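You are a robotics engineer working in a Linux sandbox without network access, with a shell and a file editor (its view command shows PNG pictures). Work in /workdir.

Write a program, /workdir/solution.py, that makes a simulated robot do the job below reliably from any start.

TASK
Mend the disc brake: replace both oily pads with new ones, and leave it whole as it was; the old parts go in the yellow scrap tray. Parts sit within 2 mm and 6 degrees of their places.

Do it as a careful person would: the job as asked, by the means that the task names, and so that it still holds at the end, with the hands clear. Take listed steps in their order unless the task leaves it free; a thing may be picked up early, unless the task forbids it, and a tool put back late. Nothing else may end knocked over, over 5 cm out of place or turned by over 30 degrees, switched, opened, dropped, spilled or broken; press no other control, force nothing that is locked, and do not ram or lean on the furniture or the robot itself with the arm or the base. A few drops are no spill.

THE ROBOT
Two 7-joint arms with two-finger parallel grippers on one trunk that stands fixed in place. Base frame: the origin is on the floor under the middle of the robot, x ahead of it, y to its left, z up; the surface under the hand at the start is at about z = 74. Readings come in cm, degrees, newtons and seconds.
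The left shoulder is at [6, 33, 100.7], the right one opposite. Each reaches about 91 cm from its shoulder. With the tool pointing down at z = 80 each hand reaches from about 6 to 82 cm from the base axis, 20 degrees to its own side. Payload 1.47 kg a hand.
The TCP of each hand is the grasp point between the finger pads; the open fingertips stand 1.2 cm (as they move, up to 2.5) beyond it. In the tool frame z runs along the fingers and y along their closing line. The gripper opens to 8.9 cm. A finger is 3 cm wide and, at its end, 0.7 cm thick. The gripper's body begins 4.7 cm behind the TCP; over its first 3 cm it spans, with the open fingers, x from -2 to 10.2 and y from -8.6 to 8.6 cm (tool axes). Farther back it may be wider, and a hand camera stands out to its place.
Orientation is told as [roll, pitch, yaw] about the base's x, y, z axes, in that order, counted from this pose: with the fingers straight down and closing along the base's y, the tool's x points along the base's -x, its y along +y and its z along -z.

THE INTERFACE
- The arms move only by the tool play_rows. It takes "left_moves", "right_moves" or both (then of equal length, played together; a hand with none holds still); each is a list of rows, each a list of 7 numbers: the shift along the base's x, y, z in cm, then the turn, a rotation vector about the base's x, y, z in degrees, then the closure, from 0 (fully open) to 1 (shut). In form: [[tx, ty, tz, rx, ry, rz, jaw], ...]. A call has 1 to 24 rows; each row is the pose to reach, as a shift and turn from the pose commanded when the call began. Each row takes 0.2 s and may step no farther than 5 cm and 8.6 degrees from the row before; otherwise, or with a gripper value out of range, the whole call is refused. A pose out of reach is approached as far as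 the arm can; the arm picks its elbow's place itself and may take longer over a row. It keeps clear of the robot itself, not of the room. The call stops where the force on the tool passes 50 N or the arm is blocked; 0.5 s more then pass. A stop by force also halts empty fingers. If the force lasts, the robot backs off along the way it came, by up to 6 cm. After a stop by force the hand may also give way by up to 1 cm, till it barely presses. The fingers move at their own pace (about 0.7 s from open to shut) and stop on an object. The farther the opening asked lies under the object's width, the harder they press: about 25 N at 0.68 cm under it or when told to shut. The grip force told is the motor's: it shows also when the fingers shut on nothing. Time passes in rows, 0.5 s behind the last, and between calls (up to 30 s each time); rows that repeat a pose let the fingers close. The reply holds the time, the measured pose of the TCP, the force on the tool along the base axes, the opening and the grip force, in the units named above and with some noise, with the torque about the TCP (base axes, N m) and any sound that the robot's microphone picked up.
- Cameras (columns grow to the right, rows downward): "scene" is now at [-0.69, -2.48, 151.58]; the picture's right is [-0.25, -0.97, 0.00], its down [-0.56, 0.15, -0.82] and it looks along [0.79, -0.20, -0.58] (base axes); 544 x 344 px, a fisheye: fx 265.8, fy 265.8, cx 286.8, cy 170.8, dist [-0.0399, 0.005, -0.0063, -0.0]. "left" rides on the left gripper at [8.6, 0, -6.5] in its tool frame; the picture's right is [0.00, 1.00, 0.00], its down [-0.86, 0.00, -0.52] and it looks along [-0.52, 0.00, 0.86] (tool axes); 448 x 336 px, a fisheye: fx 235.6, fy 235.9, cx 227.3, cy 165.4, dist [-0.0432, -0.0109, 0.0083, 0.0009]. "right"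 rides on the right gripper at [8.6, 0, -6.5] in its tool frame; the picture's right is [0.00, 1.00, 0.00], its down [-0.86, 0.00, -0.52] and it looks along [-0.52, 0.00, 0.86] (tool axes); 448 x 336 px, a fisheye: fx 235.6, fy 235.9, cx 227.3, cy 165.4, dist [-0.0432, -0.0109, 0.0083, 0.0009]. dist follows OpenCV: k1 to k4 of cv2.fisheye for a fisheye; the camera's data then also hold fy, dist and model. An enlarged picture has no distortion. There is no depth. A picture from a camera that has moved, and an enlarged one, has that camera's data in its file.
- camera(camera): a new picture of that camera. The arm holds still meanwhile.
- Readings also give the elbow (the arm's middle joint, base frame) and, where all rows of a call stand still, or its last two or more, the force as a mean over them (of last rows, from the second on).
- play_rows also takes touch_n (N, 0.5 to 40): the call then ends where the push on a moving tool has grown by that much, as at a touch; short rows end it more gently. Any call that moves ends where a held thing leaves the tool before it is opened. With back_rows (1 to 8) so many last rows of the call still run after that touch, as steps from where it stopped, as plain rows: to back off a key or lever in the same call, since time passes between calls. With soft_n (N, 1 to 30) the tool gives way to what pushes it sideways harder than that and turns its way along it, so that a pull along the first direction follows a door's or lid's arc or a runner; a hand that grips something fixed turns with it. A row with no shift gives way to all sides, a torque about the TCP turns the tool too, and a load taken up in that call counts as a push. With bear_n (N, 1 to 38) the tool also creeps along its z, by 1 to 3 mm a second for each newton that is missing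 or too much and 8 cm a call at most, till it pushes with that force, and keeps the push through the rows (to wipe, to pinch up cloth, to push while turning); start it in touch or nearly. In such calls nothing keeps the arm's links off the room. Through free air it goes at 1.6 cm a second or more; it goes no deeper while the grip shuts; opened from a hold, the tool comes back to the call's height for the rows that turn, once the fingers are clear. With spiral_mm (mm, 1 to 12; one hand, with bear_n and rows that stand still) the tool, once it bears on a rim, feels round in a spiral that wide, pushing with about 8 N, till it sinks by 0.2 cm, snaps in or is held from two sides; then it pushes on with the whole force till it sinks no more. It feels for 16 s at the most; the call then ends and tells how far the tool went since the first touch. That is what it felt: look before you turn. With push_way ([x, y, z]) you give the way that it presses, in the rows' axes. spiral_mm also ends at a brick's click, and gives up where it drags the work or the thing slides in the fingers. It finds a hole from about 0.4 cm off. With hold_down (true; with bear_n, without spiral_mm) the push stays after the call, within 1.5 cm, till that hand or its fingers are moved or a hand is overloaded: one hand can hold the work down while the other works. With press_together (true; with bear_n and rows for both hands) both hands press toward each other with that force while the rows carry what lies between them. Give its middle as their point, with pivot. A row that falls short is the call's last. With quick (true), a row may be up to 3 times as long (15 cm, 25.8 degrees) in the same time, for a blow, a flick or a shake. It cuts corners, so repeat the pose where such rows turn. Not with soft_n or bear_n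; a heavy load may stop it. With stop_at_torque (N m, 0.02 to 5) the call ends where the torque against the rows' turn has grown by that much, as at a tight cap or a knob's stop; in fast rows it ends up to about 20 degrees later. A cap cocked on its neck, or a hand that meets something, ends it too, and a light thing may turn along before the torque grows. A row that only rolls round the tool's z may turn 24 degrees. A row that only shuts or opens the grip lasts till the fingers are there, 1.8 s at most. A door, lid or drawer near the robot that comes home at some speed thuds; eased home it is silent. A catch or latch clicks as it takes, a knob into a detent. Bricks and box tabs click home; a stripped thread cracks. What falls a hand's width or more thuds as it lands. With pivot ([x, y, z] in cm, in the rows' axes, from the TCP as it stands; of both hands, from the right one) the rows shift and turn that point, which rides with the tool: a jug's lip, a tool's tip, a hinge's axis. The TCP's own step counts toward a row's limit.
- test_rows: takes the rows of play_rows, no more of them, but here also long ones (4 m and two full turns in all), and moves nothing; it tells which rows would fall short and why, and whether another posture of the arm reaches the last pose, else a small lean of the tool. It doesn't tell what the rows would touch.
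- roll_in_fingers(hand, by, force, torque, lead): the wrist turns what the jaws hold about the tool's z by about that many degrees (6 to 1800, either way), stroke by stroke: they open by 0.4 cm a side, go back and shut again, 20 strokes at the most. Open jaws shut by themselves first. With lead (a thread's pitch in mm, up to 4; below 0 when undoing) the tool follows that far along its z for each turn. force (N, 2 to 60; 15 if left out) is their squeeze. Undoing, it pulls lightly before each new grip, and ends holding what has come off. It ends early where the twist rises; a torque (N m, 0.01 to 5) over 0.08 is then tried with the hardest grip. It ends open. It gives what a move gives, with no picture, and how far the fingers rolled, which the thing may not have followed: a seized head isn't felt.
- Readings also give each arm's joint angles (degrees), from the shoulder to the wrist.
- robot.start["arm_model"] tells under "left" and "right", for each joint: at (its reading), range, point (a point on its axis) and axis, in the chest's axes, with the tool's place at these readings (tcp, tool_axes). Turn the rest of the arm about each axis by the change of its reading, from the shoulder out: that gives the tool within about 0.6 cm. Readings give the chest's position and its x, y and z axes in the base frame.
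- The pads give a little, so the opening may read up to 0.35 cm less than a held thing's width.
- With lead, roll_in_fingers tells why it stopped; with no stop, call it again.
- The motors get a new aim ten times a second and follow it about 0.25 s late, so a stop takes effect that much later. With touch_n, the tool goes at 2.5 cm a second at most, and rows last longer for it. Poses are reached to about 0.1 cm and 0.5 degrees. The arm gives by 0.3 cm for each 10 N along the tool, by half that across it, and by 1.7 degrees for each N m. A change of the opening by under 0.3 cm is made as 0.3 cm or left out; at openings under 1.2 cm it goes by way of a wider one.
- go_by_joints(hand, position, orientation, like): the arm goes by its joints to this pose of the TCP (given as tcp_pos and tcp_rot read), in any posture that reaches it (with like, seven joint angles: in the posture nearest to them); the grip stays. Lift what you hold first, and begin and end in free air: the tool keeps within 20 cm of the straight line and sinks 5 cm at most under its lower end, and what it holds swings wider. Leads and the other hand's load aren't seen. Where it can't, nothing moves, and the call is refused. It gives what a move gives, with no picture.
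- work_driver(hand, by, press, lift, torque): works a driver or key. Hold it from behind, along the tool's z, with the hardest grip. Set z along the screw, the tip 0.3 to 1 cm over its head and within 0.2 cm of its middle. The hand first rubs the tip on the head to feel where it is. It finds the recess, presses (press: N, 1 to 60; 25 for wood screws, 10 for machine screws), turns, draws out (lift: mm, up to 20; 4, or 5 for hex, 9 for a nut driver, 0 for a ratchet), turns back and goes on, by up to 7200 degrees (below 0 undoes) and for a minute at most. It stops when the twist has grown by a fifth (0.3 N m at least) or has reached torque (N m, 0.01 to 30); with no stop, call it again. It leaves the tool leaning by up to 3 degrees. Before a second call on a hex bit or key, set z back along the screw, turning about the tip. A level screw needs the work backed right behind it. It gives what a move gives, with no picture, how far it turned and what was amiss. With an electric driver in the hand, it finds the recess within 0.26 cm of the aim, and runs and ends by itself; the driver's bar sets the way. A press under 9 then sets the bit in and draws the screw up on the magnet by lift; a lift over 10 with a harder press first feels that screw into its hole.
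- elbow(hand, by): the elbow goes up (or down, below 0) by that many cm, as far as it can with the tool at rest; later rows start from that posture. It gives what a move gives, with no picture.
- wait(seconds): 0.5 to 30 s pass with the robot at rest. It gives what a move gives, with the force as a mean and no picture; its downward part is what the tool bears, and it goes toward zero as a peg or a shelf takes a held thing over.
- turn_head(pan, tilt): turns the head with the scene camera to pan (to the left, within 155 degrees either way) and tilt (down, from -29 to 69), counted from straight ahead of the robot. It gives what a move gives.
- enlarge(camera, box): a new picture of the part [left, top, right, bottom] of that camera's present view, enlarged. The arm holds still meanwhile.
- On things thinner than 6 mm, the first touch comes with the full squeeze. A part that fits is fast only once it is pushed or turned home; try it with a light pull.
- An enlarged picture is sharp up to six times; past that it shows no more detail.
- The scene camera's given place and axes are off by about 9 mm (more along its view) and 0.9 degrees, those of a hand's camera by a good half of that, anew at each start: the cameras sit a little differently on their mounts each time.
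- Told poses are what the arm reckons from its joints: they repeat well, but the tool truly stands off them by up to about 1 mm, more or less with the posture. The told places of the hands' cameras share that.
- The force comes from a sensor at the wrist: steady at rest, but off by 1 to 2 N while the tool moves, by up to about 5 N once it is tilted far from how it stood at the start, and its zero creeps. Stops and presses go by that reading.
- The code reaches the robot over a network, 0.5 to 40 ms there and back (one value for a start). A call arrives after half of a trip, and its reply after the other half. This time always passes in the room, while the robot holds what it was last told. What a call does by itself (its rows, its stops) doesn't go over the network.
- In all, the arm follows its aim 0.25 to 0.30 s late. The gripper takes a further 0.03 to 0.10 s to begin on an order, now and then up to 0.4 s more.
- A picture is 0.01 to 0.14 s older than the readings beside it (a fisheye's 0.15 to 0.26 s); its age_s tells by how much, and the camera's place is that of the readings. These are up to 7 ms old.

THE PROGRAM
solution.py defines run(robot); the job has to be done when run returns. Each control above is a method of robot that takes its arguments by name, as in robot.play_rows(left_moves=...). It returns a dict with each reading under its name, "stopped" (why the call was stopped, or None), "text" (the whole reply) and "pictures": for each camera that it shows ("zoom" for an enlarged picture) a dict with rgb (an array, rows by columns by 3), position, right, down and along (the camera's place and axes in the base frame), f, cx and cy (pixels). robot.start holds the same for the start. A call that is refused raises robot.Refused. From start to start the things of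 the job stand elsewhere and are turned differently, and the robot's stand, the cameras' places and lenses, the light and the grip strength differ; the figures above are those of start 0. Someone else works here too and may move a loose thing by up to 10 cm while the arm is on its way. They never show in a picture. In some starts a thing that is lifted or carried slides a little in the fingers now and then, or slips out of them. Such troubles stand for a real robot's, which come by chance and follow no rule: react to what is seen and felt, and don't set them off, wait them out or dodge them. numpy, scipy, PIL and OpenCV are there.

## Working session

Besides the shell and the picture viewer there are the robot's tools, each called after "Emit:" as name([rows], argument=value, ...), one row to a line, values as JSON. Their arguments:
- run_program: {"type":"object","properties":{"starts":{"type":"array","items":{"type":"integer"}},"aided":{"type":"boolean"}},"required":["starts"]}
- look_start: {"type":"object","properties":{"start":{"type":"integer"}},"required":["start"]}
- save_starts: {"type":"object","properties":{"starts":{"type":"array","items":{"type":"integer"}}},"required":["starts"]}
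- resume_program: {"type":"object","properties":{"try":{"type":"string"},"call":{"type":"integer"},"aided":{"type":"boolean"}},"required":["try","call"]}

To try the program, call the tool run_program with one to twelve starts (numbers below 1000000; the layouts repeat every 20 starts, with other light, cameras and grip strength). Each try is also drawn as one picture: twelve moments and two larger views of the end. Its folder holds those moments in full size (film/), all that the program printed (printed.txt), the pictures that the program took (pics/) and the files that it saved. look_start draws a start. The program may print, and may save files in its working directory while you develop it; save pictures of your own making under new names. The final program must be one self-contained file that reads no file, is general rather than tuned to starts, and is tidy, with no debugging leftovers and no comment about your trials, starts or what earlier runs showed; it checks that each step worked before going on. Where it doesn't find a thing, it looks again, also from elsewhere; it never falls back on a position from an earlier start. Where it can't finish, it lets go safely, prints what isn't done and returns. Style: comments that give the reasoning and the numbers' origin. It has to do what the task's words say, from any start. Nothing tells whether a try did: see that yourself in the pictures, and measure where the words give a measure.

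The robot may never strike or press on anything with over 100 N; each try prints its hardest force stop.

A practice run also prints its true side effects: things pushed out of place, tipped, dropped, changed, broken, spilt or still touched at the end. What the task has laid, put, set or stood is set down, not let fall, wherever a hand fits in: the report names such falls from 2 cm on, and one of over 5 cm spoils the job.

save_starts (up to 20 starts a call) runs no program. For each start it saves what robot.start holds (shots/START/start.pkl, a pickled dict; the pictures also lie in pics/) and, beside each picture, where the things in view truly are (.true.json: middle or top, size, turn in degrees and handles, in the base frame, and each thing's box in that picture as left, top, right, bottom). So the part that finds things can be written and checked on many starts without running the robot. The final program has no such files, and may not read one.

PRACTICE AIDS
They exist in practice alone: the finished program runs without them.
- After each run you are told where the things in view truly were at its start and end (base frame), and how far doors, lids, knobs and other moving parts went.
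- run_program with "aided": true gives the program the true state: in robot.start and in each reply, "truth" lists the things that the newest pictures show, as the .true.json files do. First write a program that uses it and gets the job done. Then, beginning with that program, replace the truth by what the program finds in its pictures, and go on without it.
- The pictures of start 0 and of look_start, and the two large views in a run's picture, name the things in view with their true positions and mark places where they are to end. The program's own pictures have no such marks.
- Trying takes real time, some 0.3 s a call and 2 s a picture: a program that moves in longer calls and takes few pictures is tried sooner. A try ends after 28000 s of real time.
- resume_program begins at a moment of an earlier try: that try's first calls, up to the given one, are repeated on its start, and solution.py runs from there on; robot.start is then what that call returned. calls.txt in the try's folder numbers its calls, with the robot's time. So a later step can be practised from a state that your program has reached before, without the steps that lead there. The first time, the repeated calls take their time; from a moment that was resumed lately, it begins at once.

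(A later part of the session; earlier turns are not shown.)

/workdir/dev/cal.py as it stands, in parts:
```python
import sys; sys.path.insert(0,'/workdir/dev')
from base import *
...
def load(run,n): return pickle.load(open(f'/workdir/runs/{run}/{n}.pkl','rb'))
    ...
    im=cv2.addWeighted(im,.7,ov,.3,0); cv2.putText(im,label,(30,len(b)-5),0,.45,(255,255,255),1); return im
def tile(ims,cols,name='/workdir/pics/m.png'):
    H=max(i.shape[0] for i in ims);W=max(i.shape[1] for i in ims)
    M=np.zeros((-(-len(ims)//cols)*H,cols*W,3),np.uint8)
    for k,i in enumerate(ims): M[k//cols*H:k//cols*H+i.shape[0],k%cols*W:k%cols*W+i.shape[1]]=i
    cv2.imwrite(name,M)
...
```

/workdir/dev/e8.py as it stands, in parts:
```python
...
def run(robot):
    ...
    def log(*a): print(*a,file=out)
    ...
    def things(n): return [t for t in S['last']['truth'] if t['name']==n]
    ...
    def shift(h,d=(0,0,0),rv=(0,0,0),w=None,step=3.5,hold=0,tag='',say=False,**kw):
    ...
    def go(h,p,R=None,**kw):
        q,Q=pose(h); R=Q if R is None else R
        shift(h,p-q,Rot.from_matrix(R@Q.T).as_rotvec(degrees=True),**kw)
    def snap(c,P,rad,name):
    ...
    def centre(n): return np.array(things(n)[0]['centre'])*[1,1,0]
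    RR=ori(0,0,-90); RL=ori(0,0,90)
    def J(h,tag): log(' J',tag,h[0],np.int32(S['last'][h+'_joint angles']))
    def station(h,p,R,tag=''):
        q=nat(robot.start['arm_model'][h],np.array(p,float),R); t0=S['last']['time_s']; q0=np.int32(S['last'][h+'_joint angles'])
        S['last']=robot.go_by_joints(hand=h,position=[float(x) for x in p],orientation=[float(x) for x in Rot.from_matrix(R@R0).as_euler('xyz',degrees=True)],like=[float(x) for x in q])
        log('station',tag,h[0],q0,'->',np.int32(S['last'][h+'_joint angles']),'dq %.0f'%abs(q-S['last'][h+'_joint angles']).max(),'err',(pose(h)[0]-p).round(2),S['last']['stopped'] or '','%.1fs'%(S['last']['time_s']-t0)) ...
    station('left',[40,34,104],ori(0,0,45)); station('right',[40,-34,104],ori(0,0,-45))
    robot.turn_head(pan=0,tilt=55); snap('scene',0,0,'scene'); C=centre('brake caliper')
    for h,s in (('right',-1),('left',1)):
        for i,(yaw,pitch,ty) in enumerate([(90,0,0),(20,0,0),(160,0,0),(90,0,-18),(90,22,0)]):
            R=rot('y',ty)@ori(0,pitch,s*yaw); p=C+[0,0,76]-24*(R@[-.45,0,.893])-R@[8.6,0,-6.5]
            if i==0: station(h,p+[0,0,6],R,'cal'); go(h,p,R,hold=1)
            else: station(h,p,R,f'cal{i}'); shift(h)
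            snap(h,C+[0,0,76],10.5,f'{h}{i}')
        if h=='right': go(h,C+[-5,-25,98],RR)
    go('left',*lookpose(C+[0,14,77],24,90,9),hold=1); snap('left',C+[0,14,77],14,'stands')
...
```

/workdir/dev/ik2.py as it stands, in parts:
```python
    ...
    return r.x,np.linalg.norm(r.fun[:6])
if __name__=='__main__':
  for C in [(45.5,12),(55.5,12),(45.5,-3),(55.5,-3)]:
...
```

Emit:
run_program(starts=[20,21,23,24,28,29,32,33,34,35,39,37], aided=true)

```text
start 20: the program ran to its end; ended at 106 s after 101 calls; force stops 0; side effects: brake pin is still touched; picture: runs/015_start20/film.png
truly, at the start (base frame, cm): new silver pad middle [45.5, 19.0, 77.3], turned -90.0 degrees; new silver pad middle [45.5, 13.0, 77.3], turned 90.0 degrees; pad pin middle [45.5, 1.7, 82.3], turned 0.0 degrees; oily pad middle [45.5, 2.5, 81.9], turned -90.0 degrees; oily pad middle [45.5, 1.5, 81.9], turned 90.0 degrees; scrap tray top [44.5, -14.5, 75.3], turned -90.0 degrees; yellow scrap tray middle [44.5, -14.5, 75.9], turned -90.0 degrees; brake caliper middle [45.5, 2.0, 78.8], turned -90.0 degrees; brake board middle [43.5, 2.0, 75.1], turned -90.0 degrees; brake leaflet middle [68.6, 2.9, 87.3], turned -89.0 degrees
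truly, at the end (base frame, cm): new silver pad middle [45.4, 15.6, 76.0], turned -90.0 degrees; new silver pad middle [45.5, 12.9, 77.3], turned 90.0 degrees; pad pin middle [37.5, -28.9, 84.9], turned 0.0 degrees; oily pad middle [44.4, -12.0, 75.6], turned -90.0 degrees; oily pad middle [44.4, -16.9, 75.6], turned -90.0 degrees; scrap tray top [44.5, -14.5, 75.3], turned -90.0 degrees; brake caliper middle [45.6, 1.9, 78.8], turned -90.0 degrees; brake board middle [43.5, 2.0, 75.1], turned -90.0 degrees; yellow scrap tray middle [44.5, -14.5, 75.9], turned -90.0 degrees; brake leaflet middle [68.6, 2.9, 87.3], turned -89.0 degrees; green lead middle [58.7, -41.0, 74.3]; red lead middle [58.7, -53.4, 74.3]; green plug middle [70.2, -38.0, 74.6], turned -90.0 degrees; green plug middle [70.2, -44.0, 74.6], turned -90.0 degrees; red plug middle [70.2, -50.4, 74.6], turned -90.0 degrees; yellow lead middle [58.7, -65.8, 74.3]
DROP carry new 105.7

start 21: the program ran to its end; ended at 169 s after 170 calls; force stops 0; side effects: none; picture: runs/015_start21/film.png
truly, at the start (base frame, cm): new silver pad middle [50.5, 24.0, 77.3], turned -90.0 degrees; new silver pad middle [50.5, 18.0, 77.3], turned 90.0 degrees; pad pin middle [50.5, 6.6, 82.3], turned 0.0 degrees; oily pad middle [50.5, 7.5, 81.9], turned -90.0 degrees; oily pad middle [50.5, 6.5, 81.9], turned 90.0 degrees; scrap tray top [49.5, -9.5, 75.3], turned -90.0 degrees; yellow scrap tray middle [49.5, -9.5, 75.9], turned -90.0 degrees; brake caliper middle [50.5, 7.0, 78.8], turned -90.0 degrees; brake board middle [48.5, 7.0, 75.1], turned -90.0 degrees; brake leaflet middle [75.5, 10.7, 87.3], turned -97.0 degrees; green lead middle [63.6, -36.0, 74.3]
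truly, at the end (base frame, cm): new silver pad middle [50.6, 7.4, 81.9], turned -90.0 degrees; new silver pad middle [50.6, 6.4, 81.9], turned 90.0 degrees; pad pin middle [50.6, 6.6, 82.3], turned 0.0 degrees; oily pad middle [49.6, -7.1, 75.6], turned -91.0 degrees; oily pad middle [49.5, -12.0, 75.6], turned -90.0 degrees; scrap tray top [49.5, -9.5, 75.3], turned -90.0 degrees; brake caliper middle [50.6, 6.9, 78.8], turned -90.0 degrees; brake board middle [48.5, 7.0, 75.1], turned -90.0 degrees; yellow scrap tray middle [49.5, -9.5, 75.9], turned -90.0 degrees; brake leaflet middle [75.5, 10.7, 87.3], turned -97.0 degrees
END pin [ 0.  -0.3 82.3]

start 23: the program ran to its end; ended at 176 s after 170 calls; force stops 0; side effects: none; picture: runs/015_start23/film.png
truly, at the start (base frame, cm): new silver pad middle [50.5, 19.0, 77.3], turned -90.0 degrees; new silver pad middle [50.5, 13.0, 77.3], turned 90.0 degrees; pad pin middle [50.5, 1.7, 82.3], turned 0.0 degrees; oily pad middle [50.5, 2.5, 81.9], turned -90.0 degrees; oily pad middle [50.5, 1.5, 81.9], turned 90.0 degrees; scrap tray top [49.5, -14.5, 75.3], turned -90.0 degrees; yellow scrap tray middle [49.5, -14.5, 75.9], turned -90.0 degrees; brake caliper middle [50.5, 2.0, 78.8], turned -90.0 degrees; brake board middle [48.5, 2.0, 75.1], turned -90.0 degrees; brake leaflet middle [74.8, 4.6, 87.3], turned -83.0 degrees; green lead middle [63.7, -41.0, 74.3]
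truly, at the end (base frame, cm): new silver pad middle [50.6, 2.4, 81.9], turned -90.0 degrees; new silver pad middle [50.6, 1.5, 81.9], turned 90.0 degrees; pad pin middle [50.6, 1.6, 82.3], turned 0.0 degrees; oily pad middle [49.4, -12.1, 75.6], turned -89.0 degrees; oily pad middle [49.5, -17.3, 75.6], turned -90.0 degrees; scrap tray top [49.6, -14.5, 75.3], turned -90.0 degrees; brake caliper middle [50.6, 1.9, 78.8], turned -90.0 degrees; brake board middle [48.5, 2.0, 75.1], turned -90.0 degrees; yellow scrap tray middle [49.6, -14.5, 75.9], turned -90.0 degrees; brake leaflet middle [74.8, 4.6, 87.3], turned -83.0 degrees
END pin [ 0.  -0.3 82.3]

start 24: the program ran to its end; ended at 170 s after 170 calls; force stops 0; side effects: none; picture: runs/015_start24/film.png
truly, at the start (base frame, cm): new silver pad middle [50.5, 29.0, 77.3], turned -90.0 degrees; new silver pad middle [50.5, 23.0, 77.3], turned 90.0 degrees; pad pin middle [50.5, 11.7, 82.3], turned 0.0 degrees; oily pad middle [50.5, 12.5, 81.9], turned -90.0 degrees; oily pad middle [50.5, 11.5, 81.9], turned 90.0 degrees; scrap tray top [49.5, -4.5, 75.3], turned -90.0 degrees; yellow scrap tray middle [49.5, -4.5, 75.9], turned -90.0 degrees; brake caliper middle [50.5, 12.0, 78.8], turned -90.0 degrees; brake board middle [48.5, 12.0, 75.1], turned -90.0 degrees
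truly, at the end (base frame, cm): new silver pad middle [50.6, 12.4, 81.9], turned -91.0 degrees; new silver pad middle [50.6, 11.4, 81.9], turned 90.0 degrees; pad pin middle [50.6, 11.6, 82.3], turned 0.0 degrees; oily pad middle [49.4, -2.1, 75.6], turned -90.0 degrees; oily pad middle [49.4, -7.0, 75.6], turned -90.0 degrees; scrap tray top [49.6, -4.5, 75.3], turned -90.0 degrees; brake caliper middle [50.6, 11.9, 78.8], turned -90.0 degrees; brake board middle [48.5, 12.0, 75.1], turned -90.0 degrees; yellow scrap tray middle [49.6, -4.5, 75.9], turned -90.0 degrees; brake leaflet middle [74.5, 10.2, 87.3], turned -99.0 degrees
END pin [ 0.  -0.3 82.3]

start 28: the program ran to its end; ended at 166 s after 170 calls; force stops 0; side effects: none; picture: runs/015_start28/film.png
truly, at the start (base frame, cm): new silver pad middle [45.5, 24.0, 77.3], turned -90.0 degrees; new silver pad middle [45.5, 18.0, 77.3], turned 90.0 degrees; pad pin middle [45.5, 6.7, 82.3], turned 0.0 degrees; oily pad middle [45.5, 7.5, 81.9], turned -90.0 degrees; oily pad middle [45.5, 6.5, 81.9], turned 90.0 degrees; scrap tray top [44.5, -9.5, 75.3], turned -90.0 degrees; yellow scrap tray middle [44.5, -9.5, 75.9], turned -90.0 degrees; brake caliper middle [45.5, 7.0, 78.8], turned -90.0 degrees; brake leaflet middle [67.1, 14.3, 87.3], turned -91.0 degrees; brake board middle [43.5, 7.0, 75.1], turned -90.0 degrees; green lead middle [58.7, -36.0, 74.3]; green plug middle [70.2, -33.0, 74.6], turned -90.0 degrees
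truly, at the end (base frame, cm): new silver pad middle [45.6, 7.4, 81.9], turned -90.0 degrees; new silver pad middle [45.6, 6.4, 81.9], turned 91.0 degrees; pad pin middle [45.6, 6.5, 82.3], turned 0.0 degrees; oily pad middle [44.3, -7.1, 75.6], turned -89.0 degrees; oily pad middle [44.4, -12.2, 75.6], turned -90.0 degrees; scrap tray top [44.5, -9.5, 75.3], turned -90.0 degrees; brake caliper middle [45.6, 6.9, 78.8], turned -90.0 degrees; brake board middle [43.5, 7.0, 75.1], turned -90.0 degrees; yellow scrap tray middle [44.5, -9.5, 75.9], turned -90.0 degrees; brake leaflet middle [67.1, 14.3, 87.3], turned -91.0 degrees
END pin [ 0.  -0.4 82.3]

start 29: the program ran to its end; ended at 162 s after 168 calls; force stops 0; side effects: none; picture: runs/015_start29/film.png
truly, at the start (base frame, cm): new silver pad middle [45.5, 14.0, 77.3], turned -90.0 degrees; new silver pad middle [45.5, 8.0, 77.3], turned 90.0 degrees; pad pin middle [45.5, -3.3, 82.3], turned 0.0 degrees; oily pad middle [45.5, -2.5, 81.9], turned -90.0 degrees; oily pad middle [45.5, -3.5, 81.9], turned 90.0 degrees; scrap tray top [44.5, -19.5, 75.3], turned -90.0 degrees; yellow scrap tray middle [44.5, -19.5, 75.9], turned -90.0 degrees; brake caliper middle [45.5, -3.0, 78.8], turned -90.0 degrees; brake board middle [43.5, -3.0, 75.1], turned -90.0 degrees; brake leaflet middle [67.2, -0.6, 87.3], turned -92.0 degrees; green lead middle [58.7, -46.0, 74.3]
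truly, at the end (base frame, cm): new silver pad middle [45.6, -2.6, 81.9], turned -90.0 degrees; new silver pad middle [45.6, -3.5, 81.9], turned 90.0 degrees; pad pin middle [45.6, -3.4, 82.3], turned 0.0 degrees; oily pad middle [44.6, -17.1, 75.6], turned -90.0 degrees; oily pad middle [44.5, -22.0, 75.6], turned -90.0 degrees; scrap tray top [44.6, -19.5, 75.3], turned -90.0 degrees; brake caliper middle [45.6, -3.1, 78.8], turned -90.0 degrees; brake board middle [43.5, -3.0, 75.1], turned -90.0 degrees; yellow scrap tray middle [44.6, -19.5, 75.9], turned -90.0 degrees; brake leaflet middle [67.2, -0.6, 87.3], turned -92.0 degrees
END pin [ 0.  -0.3 82.3]

start 32: the program ran to its end; ended at 173 s after 170 calls; force stops 0; side effects: none; picture: runs/015_start32/film.png
truly, at the start (base frame, cm): new silver pad middle [55.5, 14.0, 77.3], turned -90.0 degrees; new silver pad middle [55.5, 8.0, 77.3], turned 90.0 degrees; oily pad middle [55.5, -2.5, 81.9], turned -90.0 degrees; oily pad middle [55.5, -3.5, 81.9], turned 90.0 degrees; scrap tray top [54.5, -19.5, 75.3], turned -90.0 degrees; brake caliper middle [55.5, -3.0, 78.8], turned -90.0 degrees; brake board middle [53.5, -3.0, 75.1], turned -90.0 degrees; yellow scrap tray middle [54.5, -19.5, 75.9], turned -90.0 degrees; brake leaflet middle [79.2, 1.2, 87.3], turned -93.0 degrees
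truly, at the end (base frame, cm): new silver pad middle [55.6, -2.7, 81.9], turned -90.0 degrees; new silver pad middle [55.6, -3.7, 81.9], turned 90.0 degrees; pad pin middle [55.6, -3.6, 82.3], turned -1.0 degrees; oily pad middle [54.4, -16.8, 75.6], turned -90.0 degrees; oily pad middle [54.7, -21.9, 75.6], turned -91.0 degrees; scrap tray top [54.5, -19.5, 75.3], turned -90.0 degrees; brake caliper middle [55.6, -3.2, 78.8], turned -90.0 degrees; brake board middle [53.5, -3.0, 75.1], turned -90.0 degrees; yellow scrap tray middle [54.5, -19.5, 75.9], turned -90.0 degrees; brake leaflet middle [79.2, 1.2, 87.3], turned -93.0 degrees
END pin [ 0.  -0.4 82.3]

start 33: the program ran to its end; ended at 165 s after 168 calls; force stops 0; side effects: none; picture: runs/015_start33/film.png
truly, at the start (base frame, cm): new silver pad middle [55.5, 19.0, 77.3], turned -90.0 degrees; new silver pad middle [55.5, 13.0, 77.3], turned 90.0 degrees; pad pin middle [55.5, 1.7, 82.3], turned 0.0 degrees; oily pad middle [55.5, 2.5, 81.9], turned -90.0 degrees; oily pad middle [55.5, 1.5, 81.9], turned 90.0 degrees; scrap tray top [54.5, -14.5, 75.3], turned -90.0 degrees; yellow scrap tray middle [54.5, -14.5, 75.9], turned -90.0 degrees; brake caliper middle [55.5, 2.0, 78.8], turned -90.0 degrees; brake board middle [53.5, 2.0, 75.1], turned -90.0 degrees; brake leaflet middle [80.5, 5.1, 87.3], turned -99.0 degrees; green lead middle [68.7, -41.0, 74.3]
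truly, at the end (base frame, cm): new silver pad middle [55.6, 2.4, 81.9], turned -90.0 degrees; new silver pad middle [55.6, 1.5, 81.9], turned 90.0 degrees; pad pin middle [55.6, 1.6, 82.3], turned 0.0 degrees; oily pad middle [54.5, -12.0, 75.6], turned -90.0 degrees; oily pad middle [54.5, -17.0, 75.6], turned -90.0 degrees; scrap tray top [54.6, -14.5, 75.3], turned -90.0 degrees; brake caliper middle [55.6, 1.9, 78.8], turned -90.0 degrees; brake board middle [53.5, 2.0, 75.1], turned -90.0 degrees; yellow scrap tray middle [54.6, -14.5, 75.9], turned -90.0 degrees; brake leaflet middle [80.5, 5.1, 87.3], turned -99.0 degrees
END pin [ 0.  -0.3 82.3]

start 34: the program ran to its end; ended at 171 s after 170 calls; force stops 0; side effects: none; picture: runs/015_start34/film.png
truly, at the start (base frame, cm): new silver pad middle [45.5, 19.0, 77.3], turned -90.0 degrees; new silver pad middle [45.5, 13.0, 77.3], turned 90.0 degrees; pad pin middle [45.5, 1.7, 82.3], turned 0.0 degrees; oily pad middle [45.5, 2.5, 81.9], turned -90.0 degrees; oily pad middle [45.5, 1.5, 81.9], turned 90.0 degrees; scrap tray top [44.5, -14.5, 75.3], turned -90.0 degrees; yellow scrap tray middle [44.5, -14.5, 75.9], turned -90.0 degrees; brake caliper middle [45.5, 2.0, 78.8], turned -90.0 degrees; brake board middle [43.5, 2.0, 75.1], turned -90.0 degrees; brake leaflet middle [67.7, 1.2, 87.3], turned -88.0 degrees; green lead middle [58.7, -41.0, 74.3]; green plug middle [70.2, -38.0, 74.6], turned -90.0 degrees
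truly, at the end (base frame, cm): new silver pad middle [45.5, 2.2, 81.9], turned -92.0 degrees; new silver pad middle [45.5, 1.2, 81.9], turned 88.0 degrees; pad pin middle [48.1, -3.9, 76.6], turned -84.0 degrees; oily pad middle [44.4, -12.1, 75.6], turned -89.0 degrees; oily pad middle [44.5, -17.2, 75.6], turned -89.0 degrees; scrap tray top [44.5, -14.5, 75.3], turned -90.0 degrees; brake caliper middle [45.5, 1.7, 78.8], turned -92.0 degrees; brake board middle [43.5, 2.0, 75.1], turned -90.0 degrees; yellow scrap tray middle [44.5, -14.5, 75.9], turned -90.0 degrees; brake leaflet middle [67.7, 1.2, 87.3], turned -88.0 degrees
END pin [ 2.6 -5.6 76.6]

start 35: the program ran to its end; ended at 167 s after 168 calls; force stops 0; side effects: none; picture: runs/015_start35/film.png
truly, at the start (base frame, cm): new silver pad middle [45.5, 24.0, 77.3], turned -90.0 degrees; new silver pad middle [45.5, 18.0, 77.3], turned 90.0 degrees; pad pin middle [45.5, 6.7, 82.3], turned 0.0 degrees; oily pad middle [45.5, 7.5, 81.9], turned -90.0 degrees; oily pad middle [45.5, 6.5, 81.9], turned 90.0 degrees; scrap tray top [44.5, -9.5, 75.3], turned -90.0 degrees; yellow scrap tray middle [44.5, -9.5, 75.9], turned -90.0 degrees; brake leaflet middle [67.5, 14.4, 87.3], turned -92.0 degrees; brake caliper middle [45.5, 7.0, 78.8], turned -90.0 degrees; brake board middle [43.5, 7.0, 75.1], turned -90.0 degrees; green lead middle [58.7, -36.0, 74.3]; green plug middle [70.2, -33.0, 74.6], turned -90.0 degrees
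truly, at the end (base frame, cm): new silver pad middle [45.6, 7.2, 81.9], turned -91.0 degrees; new silver pad middle [45.6, 6.3, 81.9], turned 89.0 degrees; pad pin middle [45.6, 6.4, 82.3], turned -1.0 degrees; oily pad middle [44.5, -7.0, 75.6], turned -91.0 degrees; oily pad middle [44.4, -11.9, 75.6], turned -90.0 degrees; scrap tray top [44.5, -9.5, 75.3], turned -90.0 degrees; brake caliper middle [45.6, 6.8, 78.8], turned -91.0 degrees; brake board middle [43.5, 7.0, 75.1], turned -90.0 degrees; yellow scrap tray middle [44.5, -9.5, 75.9], turned -90.0 degrees; brake leaflet middle [67.5, 14.4, 87.3], turned -92.0 degrees
END pin [ 0.  -0.4 82.3]

start 39: the program ran to its end; ended at 170 s after 168 calls; force stops 0; side effects: none; picture: runs/015_start39/film.png
truly, at the start (base frame, cm): new silver pad middle [50.5, 29.0, 77.3], turned -90.0 degrees; new silver pad middle [50.5, 23.0, 77.3], turned 90.0 degrees; pad pin middle [50.5, 11.7, 82.3], turned 0.0 degrees; oily pad middle [50.5, 12.5, 81.9], turned -90.0 degrees; oily pad middle [50.5, 11.5, 81.9], turned 90.0 degrees; scrap tray top [49.5, -4.5, 75.3], turned -90.0 degrees; yellow scrap tray middle [49.5, -4.5, 75.9], turned -90.0 degrees; brake caliper middle [50.5, 12.0, 78.8], turned -90.0 degrees; brake board middle [48.5, 12.0, 75.1], turned -90.0 degrees
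truly, at the end (base frame, cm): new silver pad middle [50.6, 12.3, 81.9], turned -90.0 degrees; new silver pad middle [50.6, 11.3, 81.9], turned 90.0 degrees; pad pin middle [50.6, 11.5, 82.3], turned 0.0 degrees; oily pad middle [49.4, -2.1, 75.6], turned -89.0 degrees; oily pad middle [49.5, -7.1, 75.6], turned -88.0 degrees; scrap tray top [49.6, -4.5, 75.3], turned -90.0 degrees; brake caliper middle [50.6, 11.8, 78.8], turned -90.0 degrees; brake board middle [48.5, 12.0, 75.1], turned -90.0 degrees; yellow scrap tray middle [49.6, -4.5, 75.9], turned -90.0 degrees; brake leaflet middle [73.2, 20.1, 87.3], turned -85.0 degrees
END pin [ 0.  -0.3 82.3]

start 37: the program ran to its end; ended at 174 s after 170 calls; force stops 0; side effects: none; picture: runs/015_start37/film.png
truly, at the start (base frame, cm): new silver pad middle [55.5, 29.0, 77.3], turned -90.0 degrees; new silver pad middle [55.5, 23.0, 77.3], turned 90.0 degrees; pad pin middle [55.5, 11.7, 82.3], turned 0.0 degrees; oily pad middle [55.5, 12.5, 81.9], turned -90.0 degrees; oily pad middle [55.5, 11.5, 81.9], turned 90.0 degrees; scrap tray top [54.5, -4.5, 75.3], turned -90.0 degrees; yellow scrap tray middle [54.5, -4.5, 75.9], turned -90.0 degrees; brake caliper middle [55.5, 12.0, 78.8], turned -90.0 degrees; brake board middle [53.5, 12.0, 75.1], turned -90.0 degrees; green lead middle [68.7, -31.0, 74.3]; green plug middle [80.2, -28.0, 74.6], turned -90.0 degrees; brake leaflet middle [80.4, 17.2, 87.3], turned -96.0 degrees
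truly, at the end (base frame, cm): new silver pad middle [55.6, 12.1, 81.9], turned -91.0 degrees; new silver pad middle [55.5, 11.2, 81.9], turned 89.0 degrees; pad pin middle [55.6, 11.3, 82.3], turned -1.0 degrees; oily pad middle [54.5, -2.2, 75.8], turned 91.0 degrees; oily pad middle [54.5, -6.9, 75.6], turned -89.0 degrees; scrap tray top [54.5, -4.5, 75.3], turned -90.0 degrees; brake caliper middle [55.6, 11.7, 78.8], turned -91.0 degrees; brake board middle [53.5, 12.0, 75.1], turned -90.0 degrees; yellow scrap tray middle [54.5, -4.5, 75.9], turned -90.0 degrees; brake leaflet middle [80.4, 17.2, 87.3], turned -96.0 degrees
END pin [ 0.  -0.4 82.3]
```

```bash
cd /workdir; for s in 20 21 23 24 28 29 32 33 34 35 39 37; do echo == $s; grep -E "SLIP|MOVED|left the" runs/015_start$s/log.txt | cut -c1-110; done; echo; grep -E -A3 "^pull1|^in1" runs/015_start34/log.txt | cut -c1-120; grep -h -E "HELD pull2" runs/015_*/log.txt | cut -c24-; grep -h "^touch\|^hold" runs/015_start3[4579]/log.txt
```

```text
== 20
carry new l [45.57, 7.77, 90.55] F [0.0, -0.5, 0.1] w 0.0 g 22.2 stopped in row 4 (left hand): the held thing 
  SLIP carry new 105.7 left new silver pad [-5.11  0.06 13.26] 3 w 0.0
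== 21
== 23
== 24
== 28
== 29
== 32
== 33
== 34
  MOVED pull1 brake caliper [-0.1 -0.6  0.  -0.2]
  SLIP carry new 109.4 left new silver pad [-0.07 -0.01  3.06] 1 w 4.22
== 35
  MOVED pull1 brake caliper [ 0.  -0.4  0.  -0.1]
== 39
== 37
  MOVED pull1 brake caliper [ 0.  -0.4  0.  -0.2]

pull1 r [45.46, -3.02, 83.74] F [2.5, 5.0, 0.0] w 1.11 g 23.3  
  MOVED pull1 brake caliper [-0.1 -0.6  0.  -0.2]
head [-0.1 -3.3 82.3] 90
roll r [46.5, -3.2, 83.7] F [0.7, -0.9, -0.6] w 2.15 g 0.1 stopped in row 
--
in1 r [46.23, -6.26, 83.54] F [0.8, -0.7, -0.8] w 0.96 g 23.9 stopped in row 
rest r [46.24, -6.29, 83.54] F [0.8, -0.7, -0.8] w 0.96 g 23.5  
in1 r [46.25, -6.23, 83.54] F [0.7, -0.5, -0.8] w 0.96 g 23.9 stopped in row 
rest r [46.26, -6.24, 83.54] F [0.7, -0.6, -0.9] w 0.96 g 24.0  
in1 r [46.25, -6.04, 83.5] F [0.6, -0.6, -0.9] w 0.96 g 23.8 stopped in row 
rest r [46.26, -6.06, 83.51] F [0.7, -0.7, -0.8] w 0.96 g 24.0  
in1 r [46.27, -5.97, 83.51] F [0.7, -0.7, -0.7] w 0.96 g 24.1 stopped in row 
rest r [46.2, -5.96, 83.51] F [0.7, -0.5, -0.8] w 0.96 g 23.8  
pin [ 0.  -4.  82.4]
pin [ 2.6 -5.7 76.6]
 pad pin [2.33 0.02 2.3 ] 90 w 0.95
 pad pin [ 2.48 -0.02  2.4 ] 90 w 0.95
 pad pin [2.21 0.13 2.55] 90 w 0.96
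 pad pin [2.39 0.01 2.49] 90 w 0.95
 pad pin [2.37 0.07 2.31] 90 w 0.96
 pad pin [2.36 0.06 2.45] 90 w 0.95
 pad pin [2.49 0.03 2.48] 90 w 0.96
 pad pin [ 2.47 -0.04  2.41] 90 w 0.95
 pad pin [ 2.88 -0.07  2.78] 94 w 0.96
 pad pin [2.62 0.03 2.57] 90 w 0.95
 pad pin [ 2.69 -0.    2.66] 90 w 0.96
 pad pin [ 2.31 -0.02  2.2 ] 90 w 0.95
touch l [40.51, 6.43, 78.9] F [0.1, 0.2, 1.3] w 0.0 g 15.3 stopped in row 
hold l [40.51, 6.43, 78.85] F [-5.1, 5.7, 20.3] w 0.0 g 14.8  
touch l [40.51, 11.45, 78.88] F [-0.2, 0.5, 1.2] w 0.0 g 22.4 stopped in row 
hold l [40.51, 11.45, 78.83] F [-5.2, 4.9, 19.5] w 0.0 g 22.4  
touch l [50.51, 16.52, 78.88] F [-0.3, 0.7, 1.1] w 0.0 g 22.5 stopped in row 
hold l [50.51, 16.53, 78.83] F [-6.6, 5.0, 22.1] w 0.0 g 22.4  
touch l [45.5, 16.51, 78.89] F [-0.3, 1.1, -0.7] w 0.0 g 22.6 stopped in row 
hold l [45.51, 16.51, 78.84] F [-7.3, 4.4, 19.6] w 0.0 g 22.6  
```

```bash
cd /workdir; python3 - <<'E'
import pickle,glob
for r in sorted(glob.glob('runs/01[45]_*')):
    o=[]
    for n in('prepin','pin_half0','pin_out'):
        s=pickle.load(open(f'{r}/{n}.pkl','rb'))['state']; o.append(f"{s['left_force']} {s['left_tcp_pos']}")
    print(r[5:],'MOVED pull1' in open(r+'/log.txt').read(),' | '.join(o))
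E
```

```text
014_start11 False [-7.0, 4.0, 20.5] [40.52, 16.5, 78.8] | [-5.7, 2.8, 19.3] [40.57, 16.47, 78.79] | [-5.3, 2.4, 19.0] [40.6, 16.44, 78.79]
014_start17 False [-5.1, 4.0, 20.1] [50.54, 16.47, 78.84] | [-3.8, 3.7, 19.3] [50.58, 16.41, 78.85] | [-3.2, 3.0, 18.6] [50.61, 16.39, 78.84]
014_start31 True [-5.4, 3.8, 19.8] [40.54, 16.44, 78.88] | [-3.9, 0.5, 20.1] [40.63, 16.23, 78.89] | [-4.0, 0.6, 20.3] [40.67, 16.25, 78.89]
014_start51 False [-4.9, 2.1, 19.9] [40.51, 16.35, 78.82] | [-3.8, 1.6, 18.8] [40.57, 16.3, 78.83] | [-4.2, 2.5, 21.6] [40.6, 16.29, 78.82]
015_start20 False [-5.2, 5.8, 20.0] [40.52, 6.43, 78.86] | [-4.1, 4.4, 18.9] [40.56, 6.37, 78.82] | [-3.4, 4.1, 18.5] [40.58, 6.34, 78.82]
015_start21 False [-5.9, 4.1, 20.0] [45.58, 11.49, 78.86] | [-4.5, 3.1, 18.6] [45.62, 11.44, 78.85] | [-4.4, 2.9, 19.9] [45.65, 11.42, 78.84]
015_start23 False [-6.1, 5.3, 20.5] [45.52, 6.4, 78.82] | [-4.6, 4.1, 19.3] [45.57, 6.34, 78.8] | [-4.0, 3.7, 18.9] [45.6, 6.31, 78.8]
015_start24 False [-6.0, 4.7, 20.2] [45.54, 16.4, 78.87] | [-4.3, 3.1, 18.7] [45.6, 16.34, 78.89] | [-4.6, 3.4, 20.6] [45.64, 16.31, 78.89]
015_start28 False [-5.7, 4.9, 18.6] [40.55, 11.43, 78.86] | [-6.3, 5.8, 21.4] [40.61, 11.41, 78.86] | [-4.4, 4.0, 19.5] [40.64, 11.37, 78.86]
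015_start29 False [-5.1, 6.5, 20.6] [40.5, 1.36, 78.81] | [-4.0, 4.2, 19.2] [40.52, 1.3, 78.81] | [-3.8, 3.9, 19.1] [40.55, 1.27, 78.81]
015_start32 False [-7.3, 5.9, 20.3] [50.54, 1.37, 78.81] | [-5.5, 4.6, 20.0] [50.61, 1.3, 78.79] | [-4.9, 3.4, 19.4] [50.63, 1.21, 78.79]
015_start33 False [-7.0, 4.2, 20.0] [50.57, 6.39, 78.87] | [-5.5, 2.9, 18.7] [50.6, 6.33, 78.89] | [-5.4, 4.0, 20.6] [50.63, 6.3, 78.89]
015_start34 True [-4.3, 5.0, 19.2] [40.53, 6.41, 78.85] | [-3.1, 0.0, 20.7] [40.62, 6.08, 78.81] | [-2.9, 0.4, 20.9] [40.64, 6.1, 78.81]
015_start35 True [-5.3, 4.6, 19.4] [40.52, 11.43, 78.83] | [-3.8, 2.2, 21.2] [40.63, 11.2, 78.82] | [-3.3, 0.9, 20.6] [40.66, 11.22, 78.82]
015_start37 True [-5.8, 4.4, 20.0] [50.55, 16.5, 78.83] | [-3.1, 1.1, 20.1] [50.68, 16.23, 78.83] | [-2.9, 1.3, 20.0] [50.71, 16.23, 78.83]
015_start39 False [-6.7, 4.0, 18.9] [45.53, 16.5, 78.84] | [-6.2, 4.4, 20.7] [45.6, 16.44, 78.85] | [-5.5, 3.9, 20.1] [45.63, 16.39, 78.83]
```

```bash
cd /workdir; python3 - <<'E'
s=open('dev/e8.py').read()
a=s.index("    robot.turn_head(")
s=s[:a]+'''    C=centre('brake caliper'); ev=[]
    for side,sy in ((1,17),(-1,11)):
        station('left',C+[0,sy,93],RL,'new'); go('left',C+[0,sy,87],RL,w=5.2,hold=1); snap('left',C+[0,sy,77.5],4.5,f'new{side}')
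        t=min(things('new silver pad'),key=lambda t:np.linalg.norm(t['centre']-C-[0,sy,77]))
        if t['tilt']>10: break
        P=np.array(t['centre'])*[1,1,0]+[0,-side*.07,0]
        go('left',P+[0,0,85],RL); go('left',P+[0,0,79.9],RL,step=2)
        shift('left',w=0,tag='grip new',say=True); S['held']['left']='new silver pad'; S['prev'].pop('left',0)
        shift('left',[0,0,3],step=1,tag='lift new'); shift('left',[0,0,7.6],tag='lift new',hold=1)
        try:
            for k in range(30):
                go('left',C+[0,0 if k%2==0 else sy,90.5],RL,tag=f'carry{k}')
            go('left',P+[0,0,83],RL); go('left',P+[0,0,79.9],RL,touch_n=4); del S['held']['left']; shift('left',w=5.2); shift('left',[0,0,10])
        except SystemExit: S['held'].clear(); shift('left',w=5.2)
'''
open('dev/e9.py','w').write(s)
E
cp dev/e9.py solution.py
```

```text
(no output)
```

Emit:
run_program(starts=[20,21,23,11], aided=true)

```text
start 20: the program ran to its end; ended at 53 s after 40 calls; force stops 0; side effects: none; picture: runs/016_start20/film.png
truly, at the start (base frame, cm): new silver pad middle [45.5, 19.0, 77.3], turned -90.0 degrees; new silver pad middle [45.5, 13.0, 77.3], turned 90.0 degrees; pad pin middle [45.5, 1.7, 82.3], turned 0.0 degrees; oily pad middle [45.5, 2.5, 81.9], turned -90.0 degrees; oily pad middle [45.5, 1.5, 81.9], turned 90.0 degrees; scrap tray top [44.5, -14.5, 75.3], turned -90.0 degrees; yellow scrap tray middle [44.5, -14.5, 75.9], turned -90.0 degrees; brake caliper middle [45.5, 2.0, 78.8], turned -90.0 degrees; brake board middle [43.5, 2.0, 75.1], turned -90.0 degrees; brake leaflet middle [68.6, 2.9, 87.3], turned -89.0 degrees
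truly, at the end (base frame, cm): new silver pad middle [44.4, 15.8, 75.2], turned 10.0 degrees; new silver pad middle [45.4, 12.2, 76.4], turned 93.0 degrees; pad pin middle [45.5, 1.7, 82.3], turned 0.0 degrees; oily pad middle [45.5, 2.5, 81.9], turned -90.0 degrees; oily pad middle [45.5, 1.5, 81.9], turned 90.0 degrees; scrap tray top [44.5, -14.5, 75.3], turned -90.0 degrees; brake caliper middle [45.5, 2.0, 78.8], turned -90.0 degrees; brake board middle [43.5, 2.0, 75.1], turned -90.0 degrees; yellow scrap tray middle [44.5, -14.5, 75.9], turned -90.0 degrees; brake leaflet middle [68.6, 2.9, 87.3], turned -89.0 degrees; green lead middle [58.7, -41.0, 74.3]; red lead middle [58.7, -53.4, 74.3]; green plug middle [70.2, -38.0, 74.6], turned -90.0 degrees; green plug middle [70.2, -44.0, 74.6], turned -90.0 degrees
DROP carry10 30.1
DROP carry8 51.8

start 21: the program ran to its end; ended at 131 s after 86 calls; force stops 0; side effects: none; picture: runs/016_start21/film.png
truly, at the start (base frame, cm): new silver pad middle [50.5, 24.0, 77.3], turned -90.0 degrees; new silver pad middle [50.5, 18.0, 77.3], turned 90.0 degrees; pad pin middle [50.5, 6.6, 82.3], turned 0.0 degrees; oily pad middle [50.5, 7.5, 81.9], turned -90.0 degrees; oily pad middle [50.5, 6.5, 81.9], turned 90.0 degrees; scrap tray top [49.5, -9.5, 75.3], turned -90.0 degrees; yellow scrap tray middle [49.5, -9.5, 75.9], turned -90.0 degrees; brake caliper middle [50.5, 7.0, 78.8], turned -90.0 degrees; brake board middle [48.5, 7.0, 75.1], turned -90.0 degrees; brake leaflet middle [75.5, 10.7, 87.3], turned -97.0 degrees; green lead middle [63.6, -36.0, 74.3]
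truly, at the end (base frame, cm): new silver pad middle [50.6, 24.0, 77.3], turned -90.0 degrees; new silver pad middle [50.5, 18.0, 77.3], turned 90.0 degrees; pad pin middle [50.5, 6.6, 82.3], turned 0.0 degrees; oily pad middle [50.5, 7.5, 81.9], turned -90.0 degrees; oily pad middle [50.5, 6.5, 81.9], turned 90.0 degrees; scrap tray top [49.5, -9.5, 75.3], turned -90.0 degrees; brake caliper middle [50.5, 7.0, 78.8], turned -90.0 degrees; brake board middle [48.5, 7.0, 75.1], turned -90.0 degrees; brake leaflet middle [75.5, 10.7, 87.3], turned -97.0 degrees; yellow scrap tray middle [49.5, -9.5, 75.9], turned -90.0 degrees; green lead middle [63.6, -36.0, 74.3]; red lead middle [63.6, -48.4, 74.3]

start 23: the program ran to its end; ended at 126 s after 86 calls; force stops 0; side effects: none; picture: runs/016_start23/film.png
truly, at the start (base frame, cm): new silver pad middle [50.5, 19.0, 77.3], turned -90.0 degrees; new silver pad middle [50.5, 13.0, 77.3], turned 90.0 degrees; pad pin middle [50.5, 1.7, 82.3], turned 0.0 degrees; oily pad middle [50.5, 2.5, 81.9], turned -90.0 degrees; oily pad middle [50.5, 1.5, 81.9], turned 90.0 degrees; scrap tray top [49.5, -14.5, 75.3], turned -90.0 degrees; yellow scrap tray middle [49.5, -14.5, 75.9], turned -90.0 degrees; brake caliper middle [50.5, 2.0, 78.8], turned -90.0 degrees; brake board middle [48.5, 2.0, 75.1], turned -90.0 degrees; brake leaflet middle [74.8, 4.6, 87.3], turned -83.0 degrees; green lead middle [63.7, -41.0, 74.3]
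truly, at the end (base frame, cm): new silver pad middle [50.5, 19.0, 77.3], turned -90.0 degrees; new silver pad middle [50.4, 13.0, 77.3], turned 90.0 degrees; pad pin middle [50.5, 1.7, 82.3], turned 0.0 degrees; oily pad middle [50.5, 2.5, 81.9], turned -90.0 degrees; oily pad middle [50.5, 1.5, 81.9], turned 90.0 degrees; scrap tray top [49.5, -14.5, 75.3], turned -90.0 degrees; brake caliper middle [50.5, 2.0, 78.8], turned -90.0 degrees; brake board middle [48.5, 2.0, 75.1], turned -90.0 degrees; brake leaflet middle [74.8, 4.6, 87.3], turned -83.0 degrees; yellow scrap tray middle [49.5, -14.5, 75.9], turned -90.0 degrees; green lead middle [63.7, -41.0, 74.3]; red lead middle [63.7, -53.4, 74.3]

start 11: the program ran to its end; ended at 82 s after 55 calls; force stops 0; side effects: none; picture: runs/016_start11/film.png
truly, at the start (base frame, cm): new silver pad middle [45.5, 29.0, 77.3], turned -90.0 degrees; new silver pad middle [45.5, 23.0, 77.3], turned 90.0 degrees; pad pin middle [45.5, 11.6, 82.3], turned 0.0 degrees; oily pad middle [45.5, 12.5, 81.9], turned -90.0 degrees; oily pad middle [45.5, 11.5, 81.9], turned 90.0 degrees; scrap tray top [44.5, -4.5, 75.3], turned -90.0 degrees; yellow scrap tray middle [44.5, -4.5, 75.9], turned -90.0 degrees; brake caliper middle [45.5, 12.0, 78.8], turned -90.0 degrees; brake board middle [43.5, 12.0, 75.1], turned -90.0 degrees; brake leaflet middle [68.8, 14.6, 87.3], turned -87.0 degrees; green lead middle [58.6, -31.0, 74.3]
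truly, at the end (base frame, cm): new silver pad middle [45.6, 26.6, 76.1], turned 90.0 degrees; new silver pad middle [45.5, 25.6, 76.8], turned 90.0 degrees; oily pad middle [45.5, 12.5, 81.9], turned -90.0 degrees; oily pad middle [45.5, 11.5, 81.9], turned 90.0 degrees; scrap tray top [44.5, -4.5, 75.3], turned -90.0 degrees; brake caliper middle [45.5, 12.0, 78.8], turned -90.0 degrees; brake board middle [43.5, 12.0, 75.1], turned -90.0 degrees; brake leaflet middle [68.8, 14.6, 87.3], turned -87.0 degrees; yellow scrap tray middle [44.5, -4.5, 75.9], turned -90.0 degrees; green lead middle [58.6, -31.0, 74.3]; red lead middle [58.6, -43.4, 74.3]; yellow lead middle [58.6, -55.8, 74.3]; green plug middle [70.2, -34.0, 74.6], turned -90.0 degrees; green plug middle [70.2, -28.0, 74.6], turned -90.0 degrees; red plug middle [70.2, -40.4, 74.6], turned -90.0 degrees; red plug middle [70.2, -46.4, 74.6], turned -90.0 degrees
DROP carry1 81.3
```

```bash
cd /workdir; for s in 20 21 23 11; do echo == $s; grep -E "HELD|SLIP|MOVED|left the|grip new" runs/016_start$s/log.txt | cut -c1-110; done; grep -h "grip new" runs/015*/log.txt runs/014*/log.txt| awk '{printf "%s ",$NF}'; echo; tail -4 runs/016_start11/calls.txt | cut -c1-200
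```

```text
== 20
grip new l [45.54, 19.0, 79.88] F [-0.1, 0.0, 0.1] w 4.17 g 27.2  
  HELD lift new 11.6 left new silver pad [0.01 0.01 2.56] 1 w 4.17
carry10 l [45.61, 6.96, 90.55] F [0.0, 0.3, 0.3] w 0.0 g 22.5 stopped in row 4 (left hand): the held thing lef
  SLIP carry10 30.1 left new silver pad [-6.14  0.09 13.25] 0 w 0.0
grip new l [45.45, 13.2, 79.92] F [-0.1, 0.0, 0.1] w 4.17 g 28.0  
  HELD lift new 38.1 left new silver pad [ 0.16 -0.03  2.64] 0 w 4.17
carry8 l [45.48, 3.22, 90.45] F [0.3, 0.0, 0.0] w 0.0 g 16.1 stopped in row 4 (left hand): the held thing left
  SLIP carry8 51.8 left new silver pad [-8.96  0.07 14.07] 90 w 0.0
== 21
grip new l [50.55, 23.91, 79.97] F [-0.1, 0.3, 0.3] w 4.15 g 27.7  
  HELD lift new 10.4 left new silver pad [-0.06 -0.07  2.68] 1 w 4.15
grip new l [50.46, 18.09, 79.9] F [-0.2, -0.1, -0.3] w 4.15 g 27.4  
  HELD lift new 77.8 left new silver pad [ 0.1  -0.02  2.61] 1 w 4.15
== 23
grip new l [50.43, 18.95, 79.94] F [-0.1, 0.1, 0.0] w 4.16 g 28.0  
  HELD lift new 11.0 left new silver pad [-0.07 -0.02  2.64] 1 w 4.16
grip new l [50.46, 13.08, 79.91] F [0.2, -0.2, -0.2] w 4.16 g 27.7  
  HELD lift new 77.2 left new silver pad [0.04 0.06 2.63] 1 w 4.16
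== 11
grip new l [45.5, 28.92, 79.97] F [-0.2, 0.1, 0.0] w 4.16 g 28.1  
  HELD lift new 15.8 left new silver pad [-0.1  -0.04  2.64] 1 w 4.16
  SLIP carry10 34.5 left new silver pad [-0.15 -0.09  3.13] 0 w 4.2
  SLIP carry22 54.8 left new silver pad [-0.08 -0.04  3.5 ] 0 w 4.2
grip new l [45.51, 23.0, 79.88] F [-0.2, -0.1, 0.4] w 4.16 g 27.4  
  HELD lift new 77.0 left new silver pad [ 0.02 -0.07  2.61] 1 w 4.16
carry1 l [45.53, 23.02, 90.49] F [-0.3, -0.2, -0.1] w 0.96 g 3.5 stopped in row 4 (left hand): the held thing 
  SLIP carry1 81.3 left new silver pad [-2.83 -0.09 12.98] 68 w 0.96
28.3 27.9 27.9 28.3 27.8 26.4 25.7 27.2 28.5 27.5 28.1 27.8 27.9 28.2 28.0 23.6 24.2 27.9 27.9 28.1 27.5 27.9 27.9 28.1 27.8 27.7 27.9 27.9 27.8 21.8 21.7 
52 78.4 s play_rows
53 79.7 s play_rows
54 81.3 s play_rows
55 82.4 s play_rows
```

```bash
cd /workdir; cat > dev/show.py <<'E'
import sys; sys.path.insert(0,'/workdir/dev')
from cal import *
def sheet(runs,names,size=250,out='/workdir/pics/m.png'):
    ims=[]
    for r in runs:
        for n in names:
            try: im=load(r,n)['rgb'][:,:,::-1].copy()
            except FileNotFoundError: im=np.zeros((448,448,3),np.uint8)
            im=cv2.resize(im,(size,size),interpolation=cv2.INTER_AREA); cv2.putText(im,r[4:]+' '+n,(2,10),0,.35,(0,255,0),1); ims.append(im)
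    tile(ims,len(names),out)
if __name__=='__main__': sheet(sys.argv[1].split(','),sys.argv[2].split(','),int(sys.argv[3]) if len(sys.argv)>3 else 250)
E
python3 dev/show.py 015_start21,015_start29,015_start34,015_start37 stands,new1,new-1,hover1_z,hover-1_z,seated-1_z 260
```

```text
(no output)
```

View /workdir/pics/m.png

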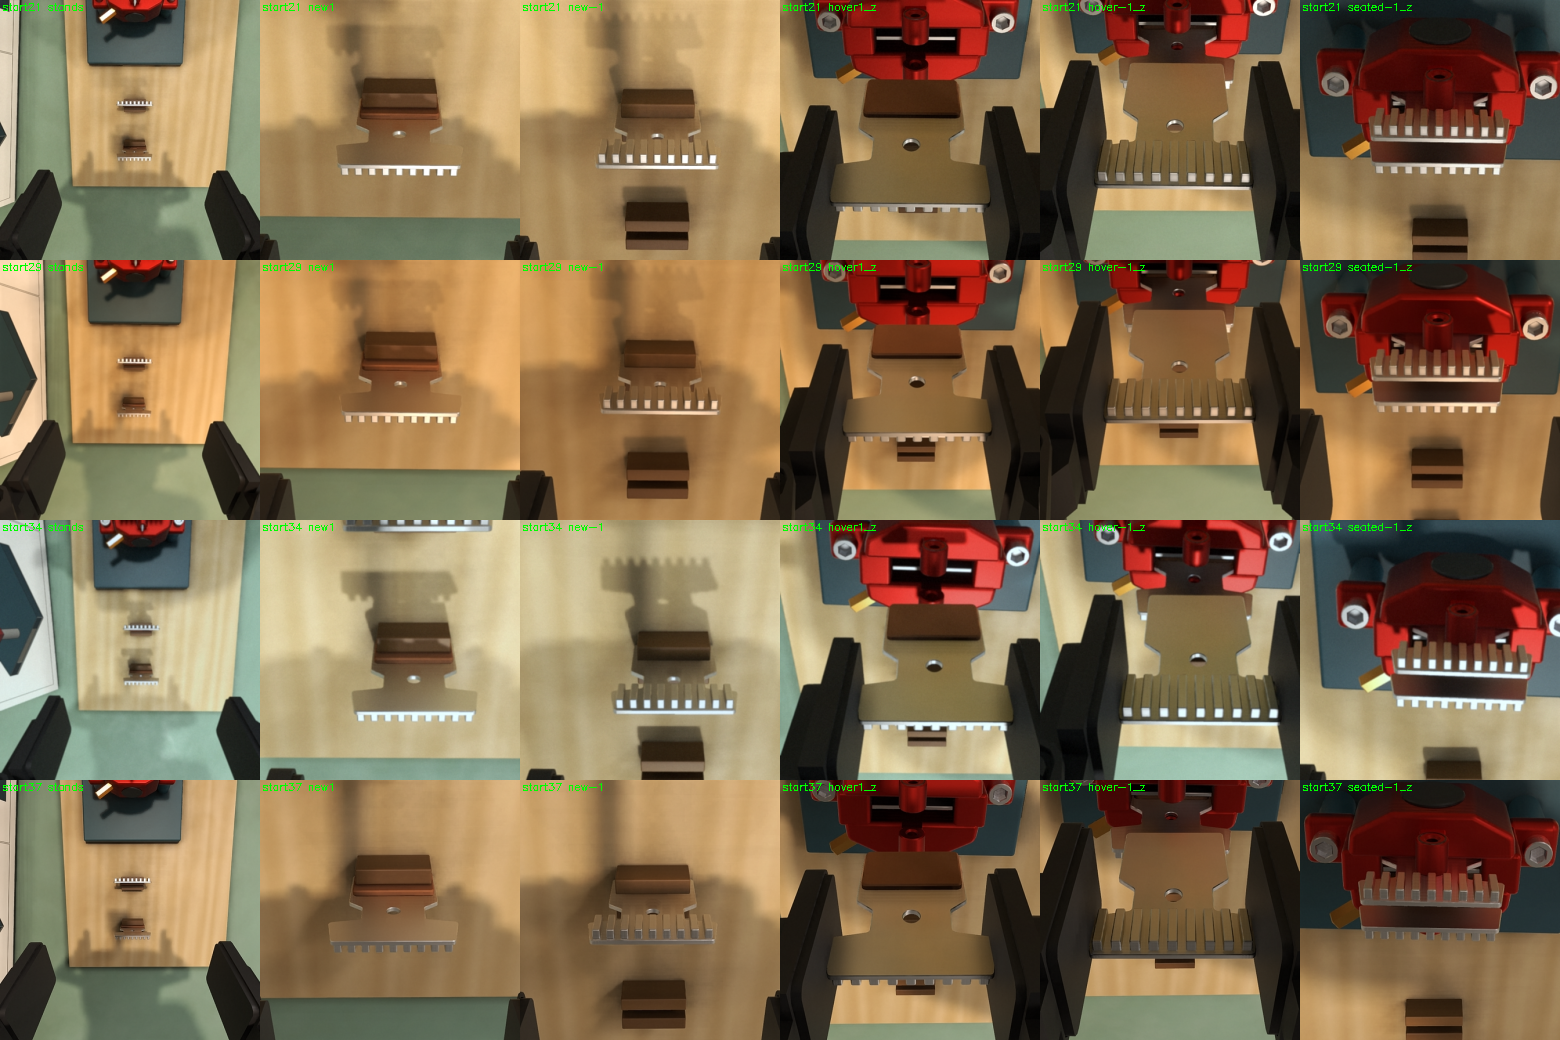

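```bash
cd /workdir; python3 dev/show.py 015_start21,015_start29,015_start34,015_start37 prepin_z,pinR,pinR_z,pinL,pinL_z,end_z 260
```

```text
(no output)
```

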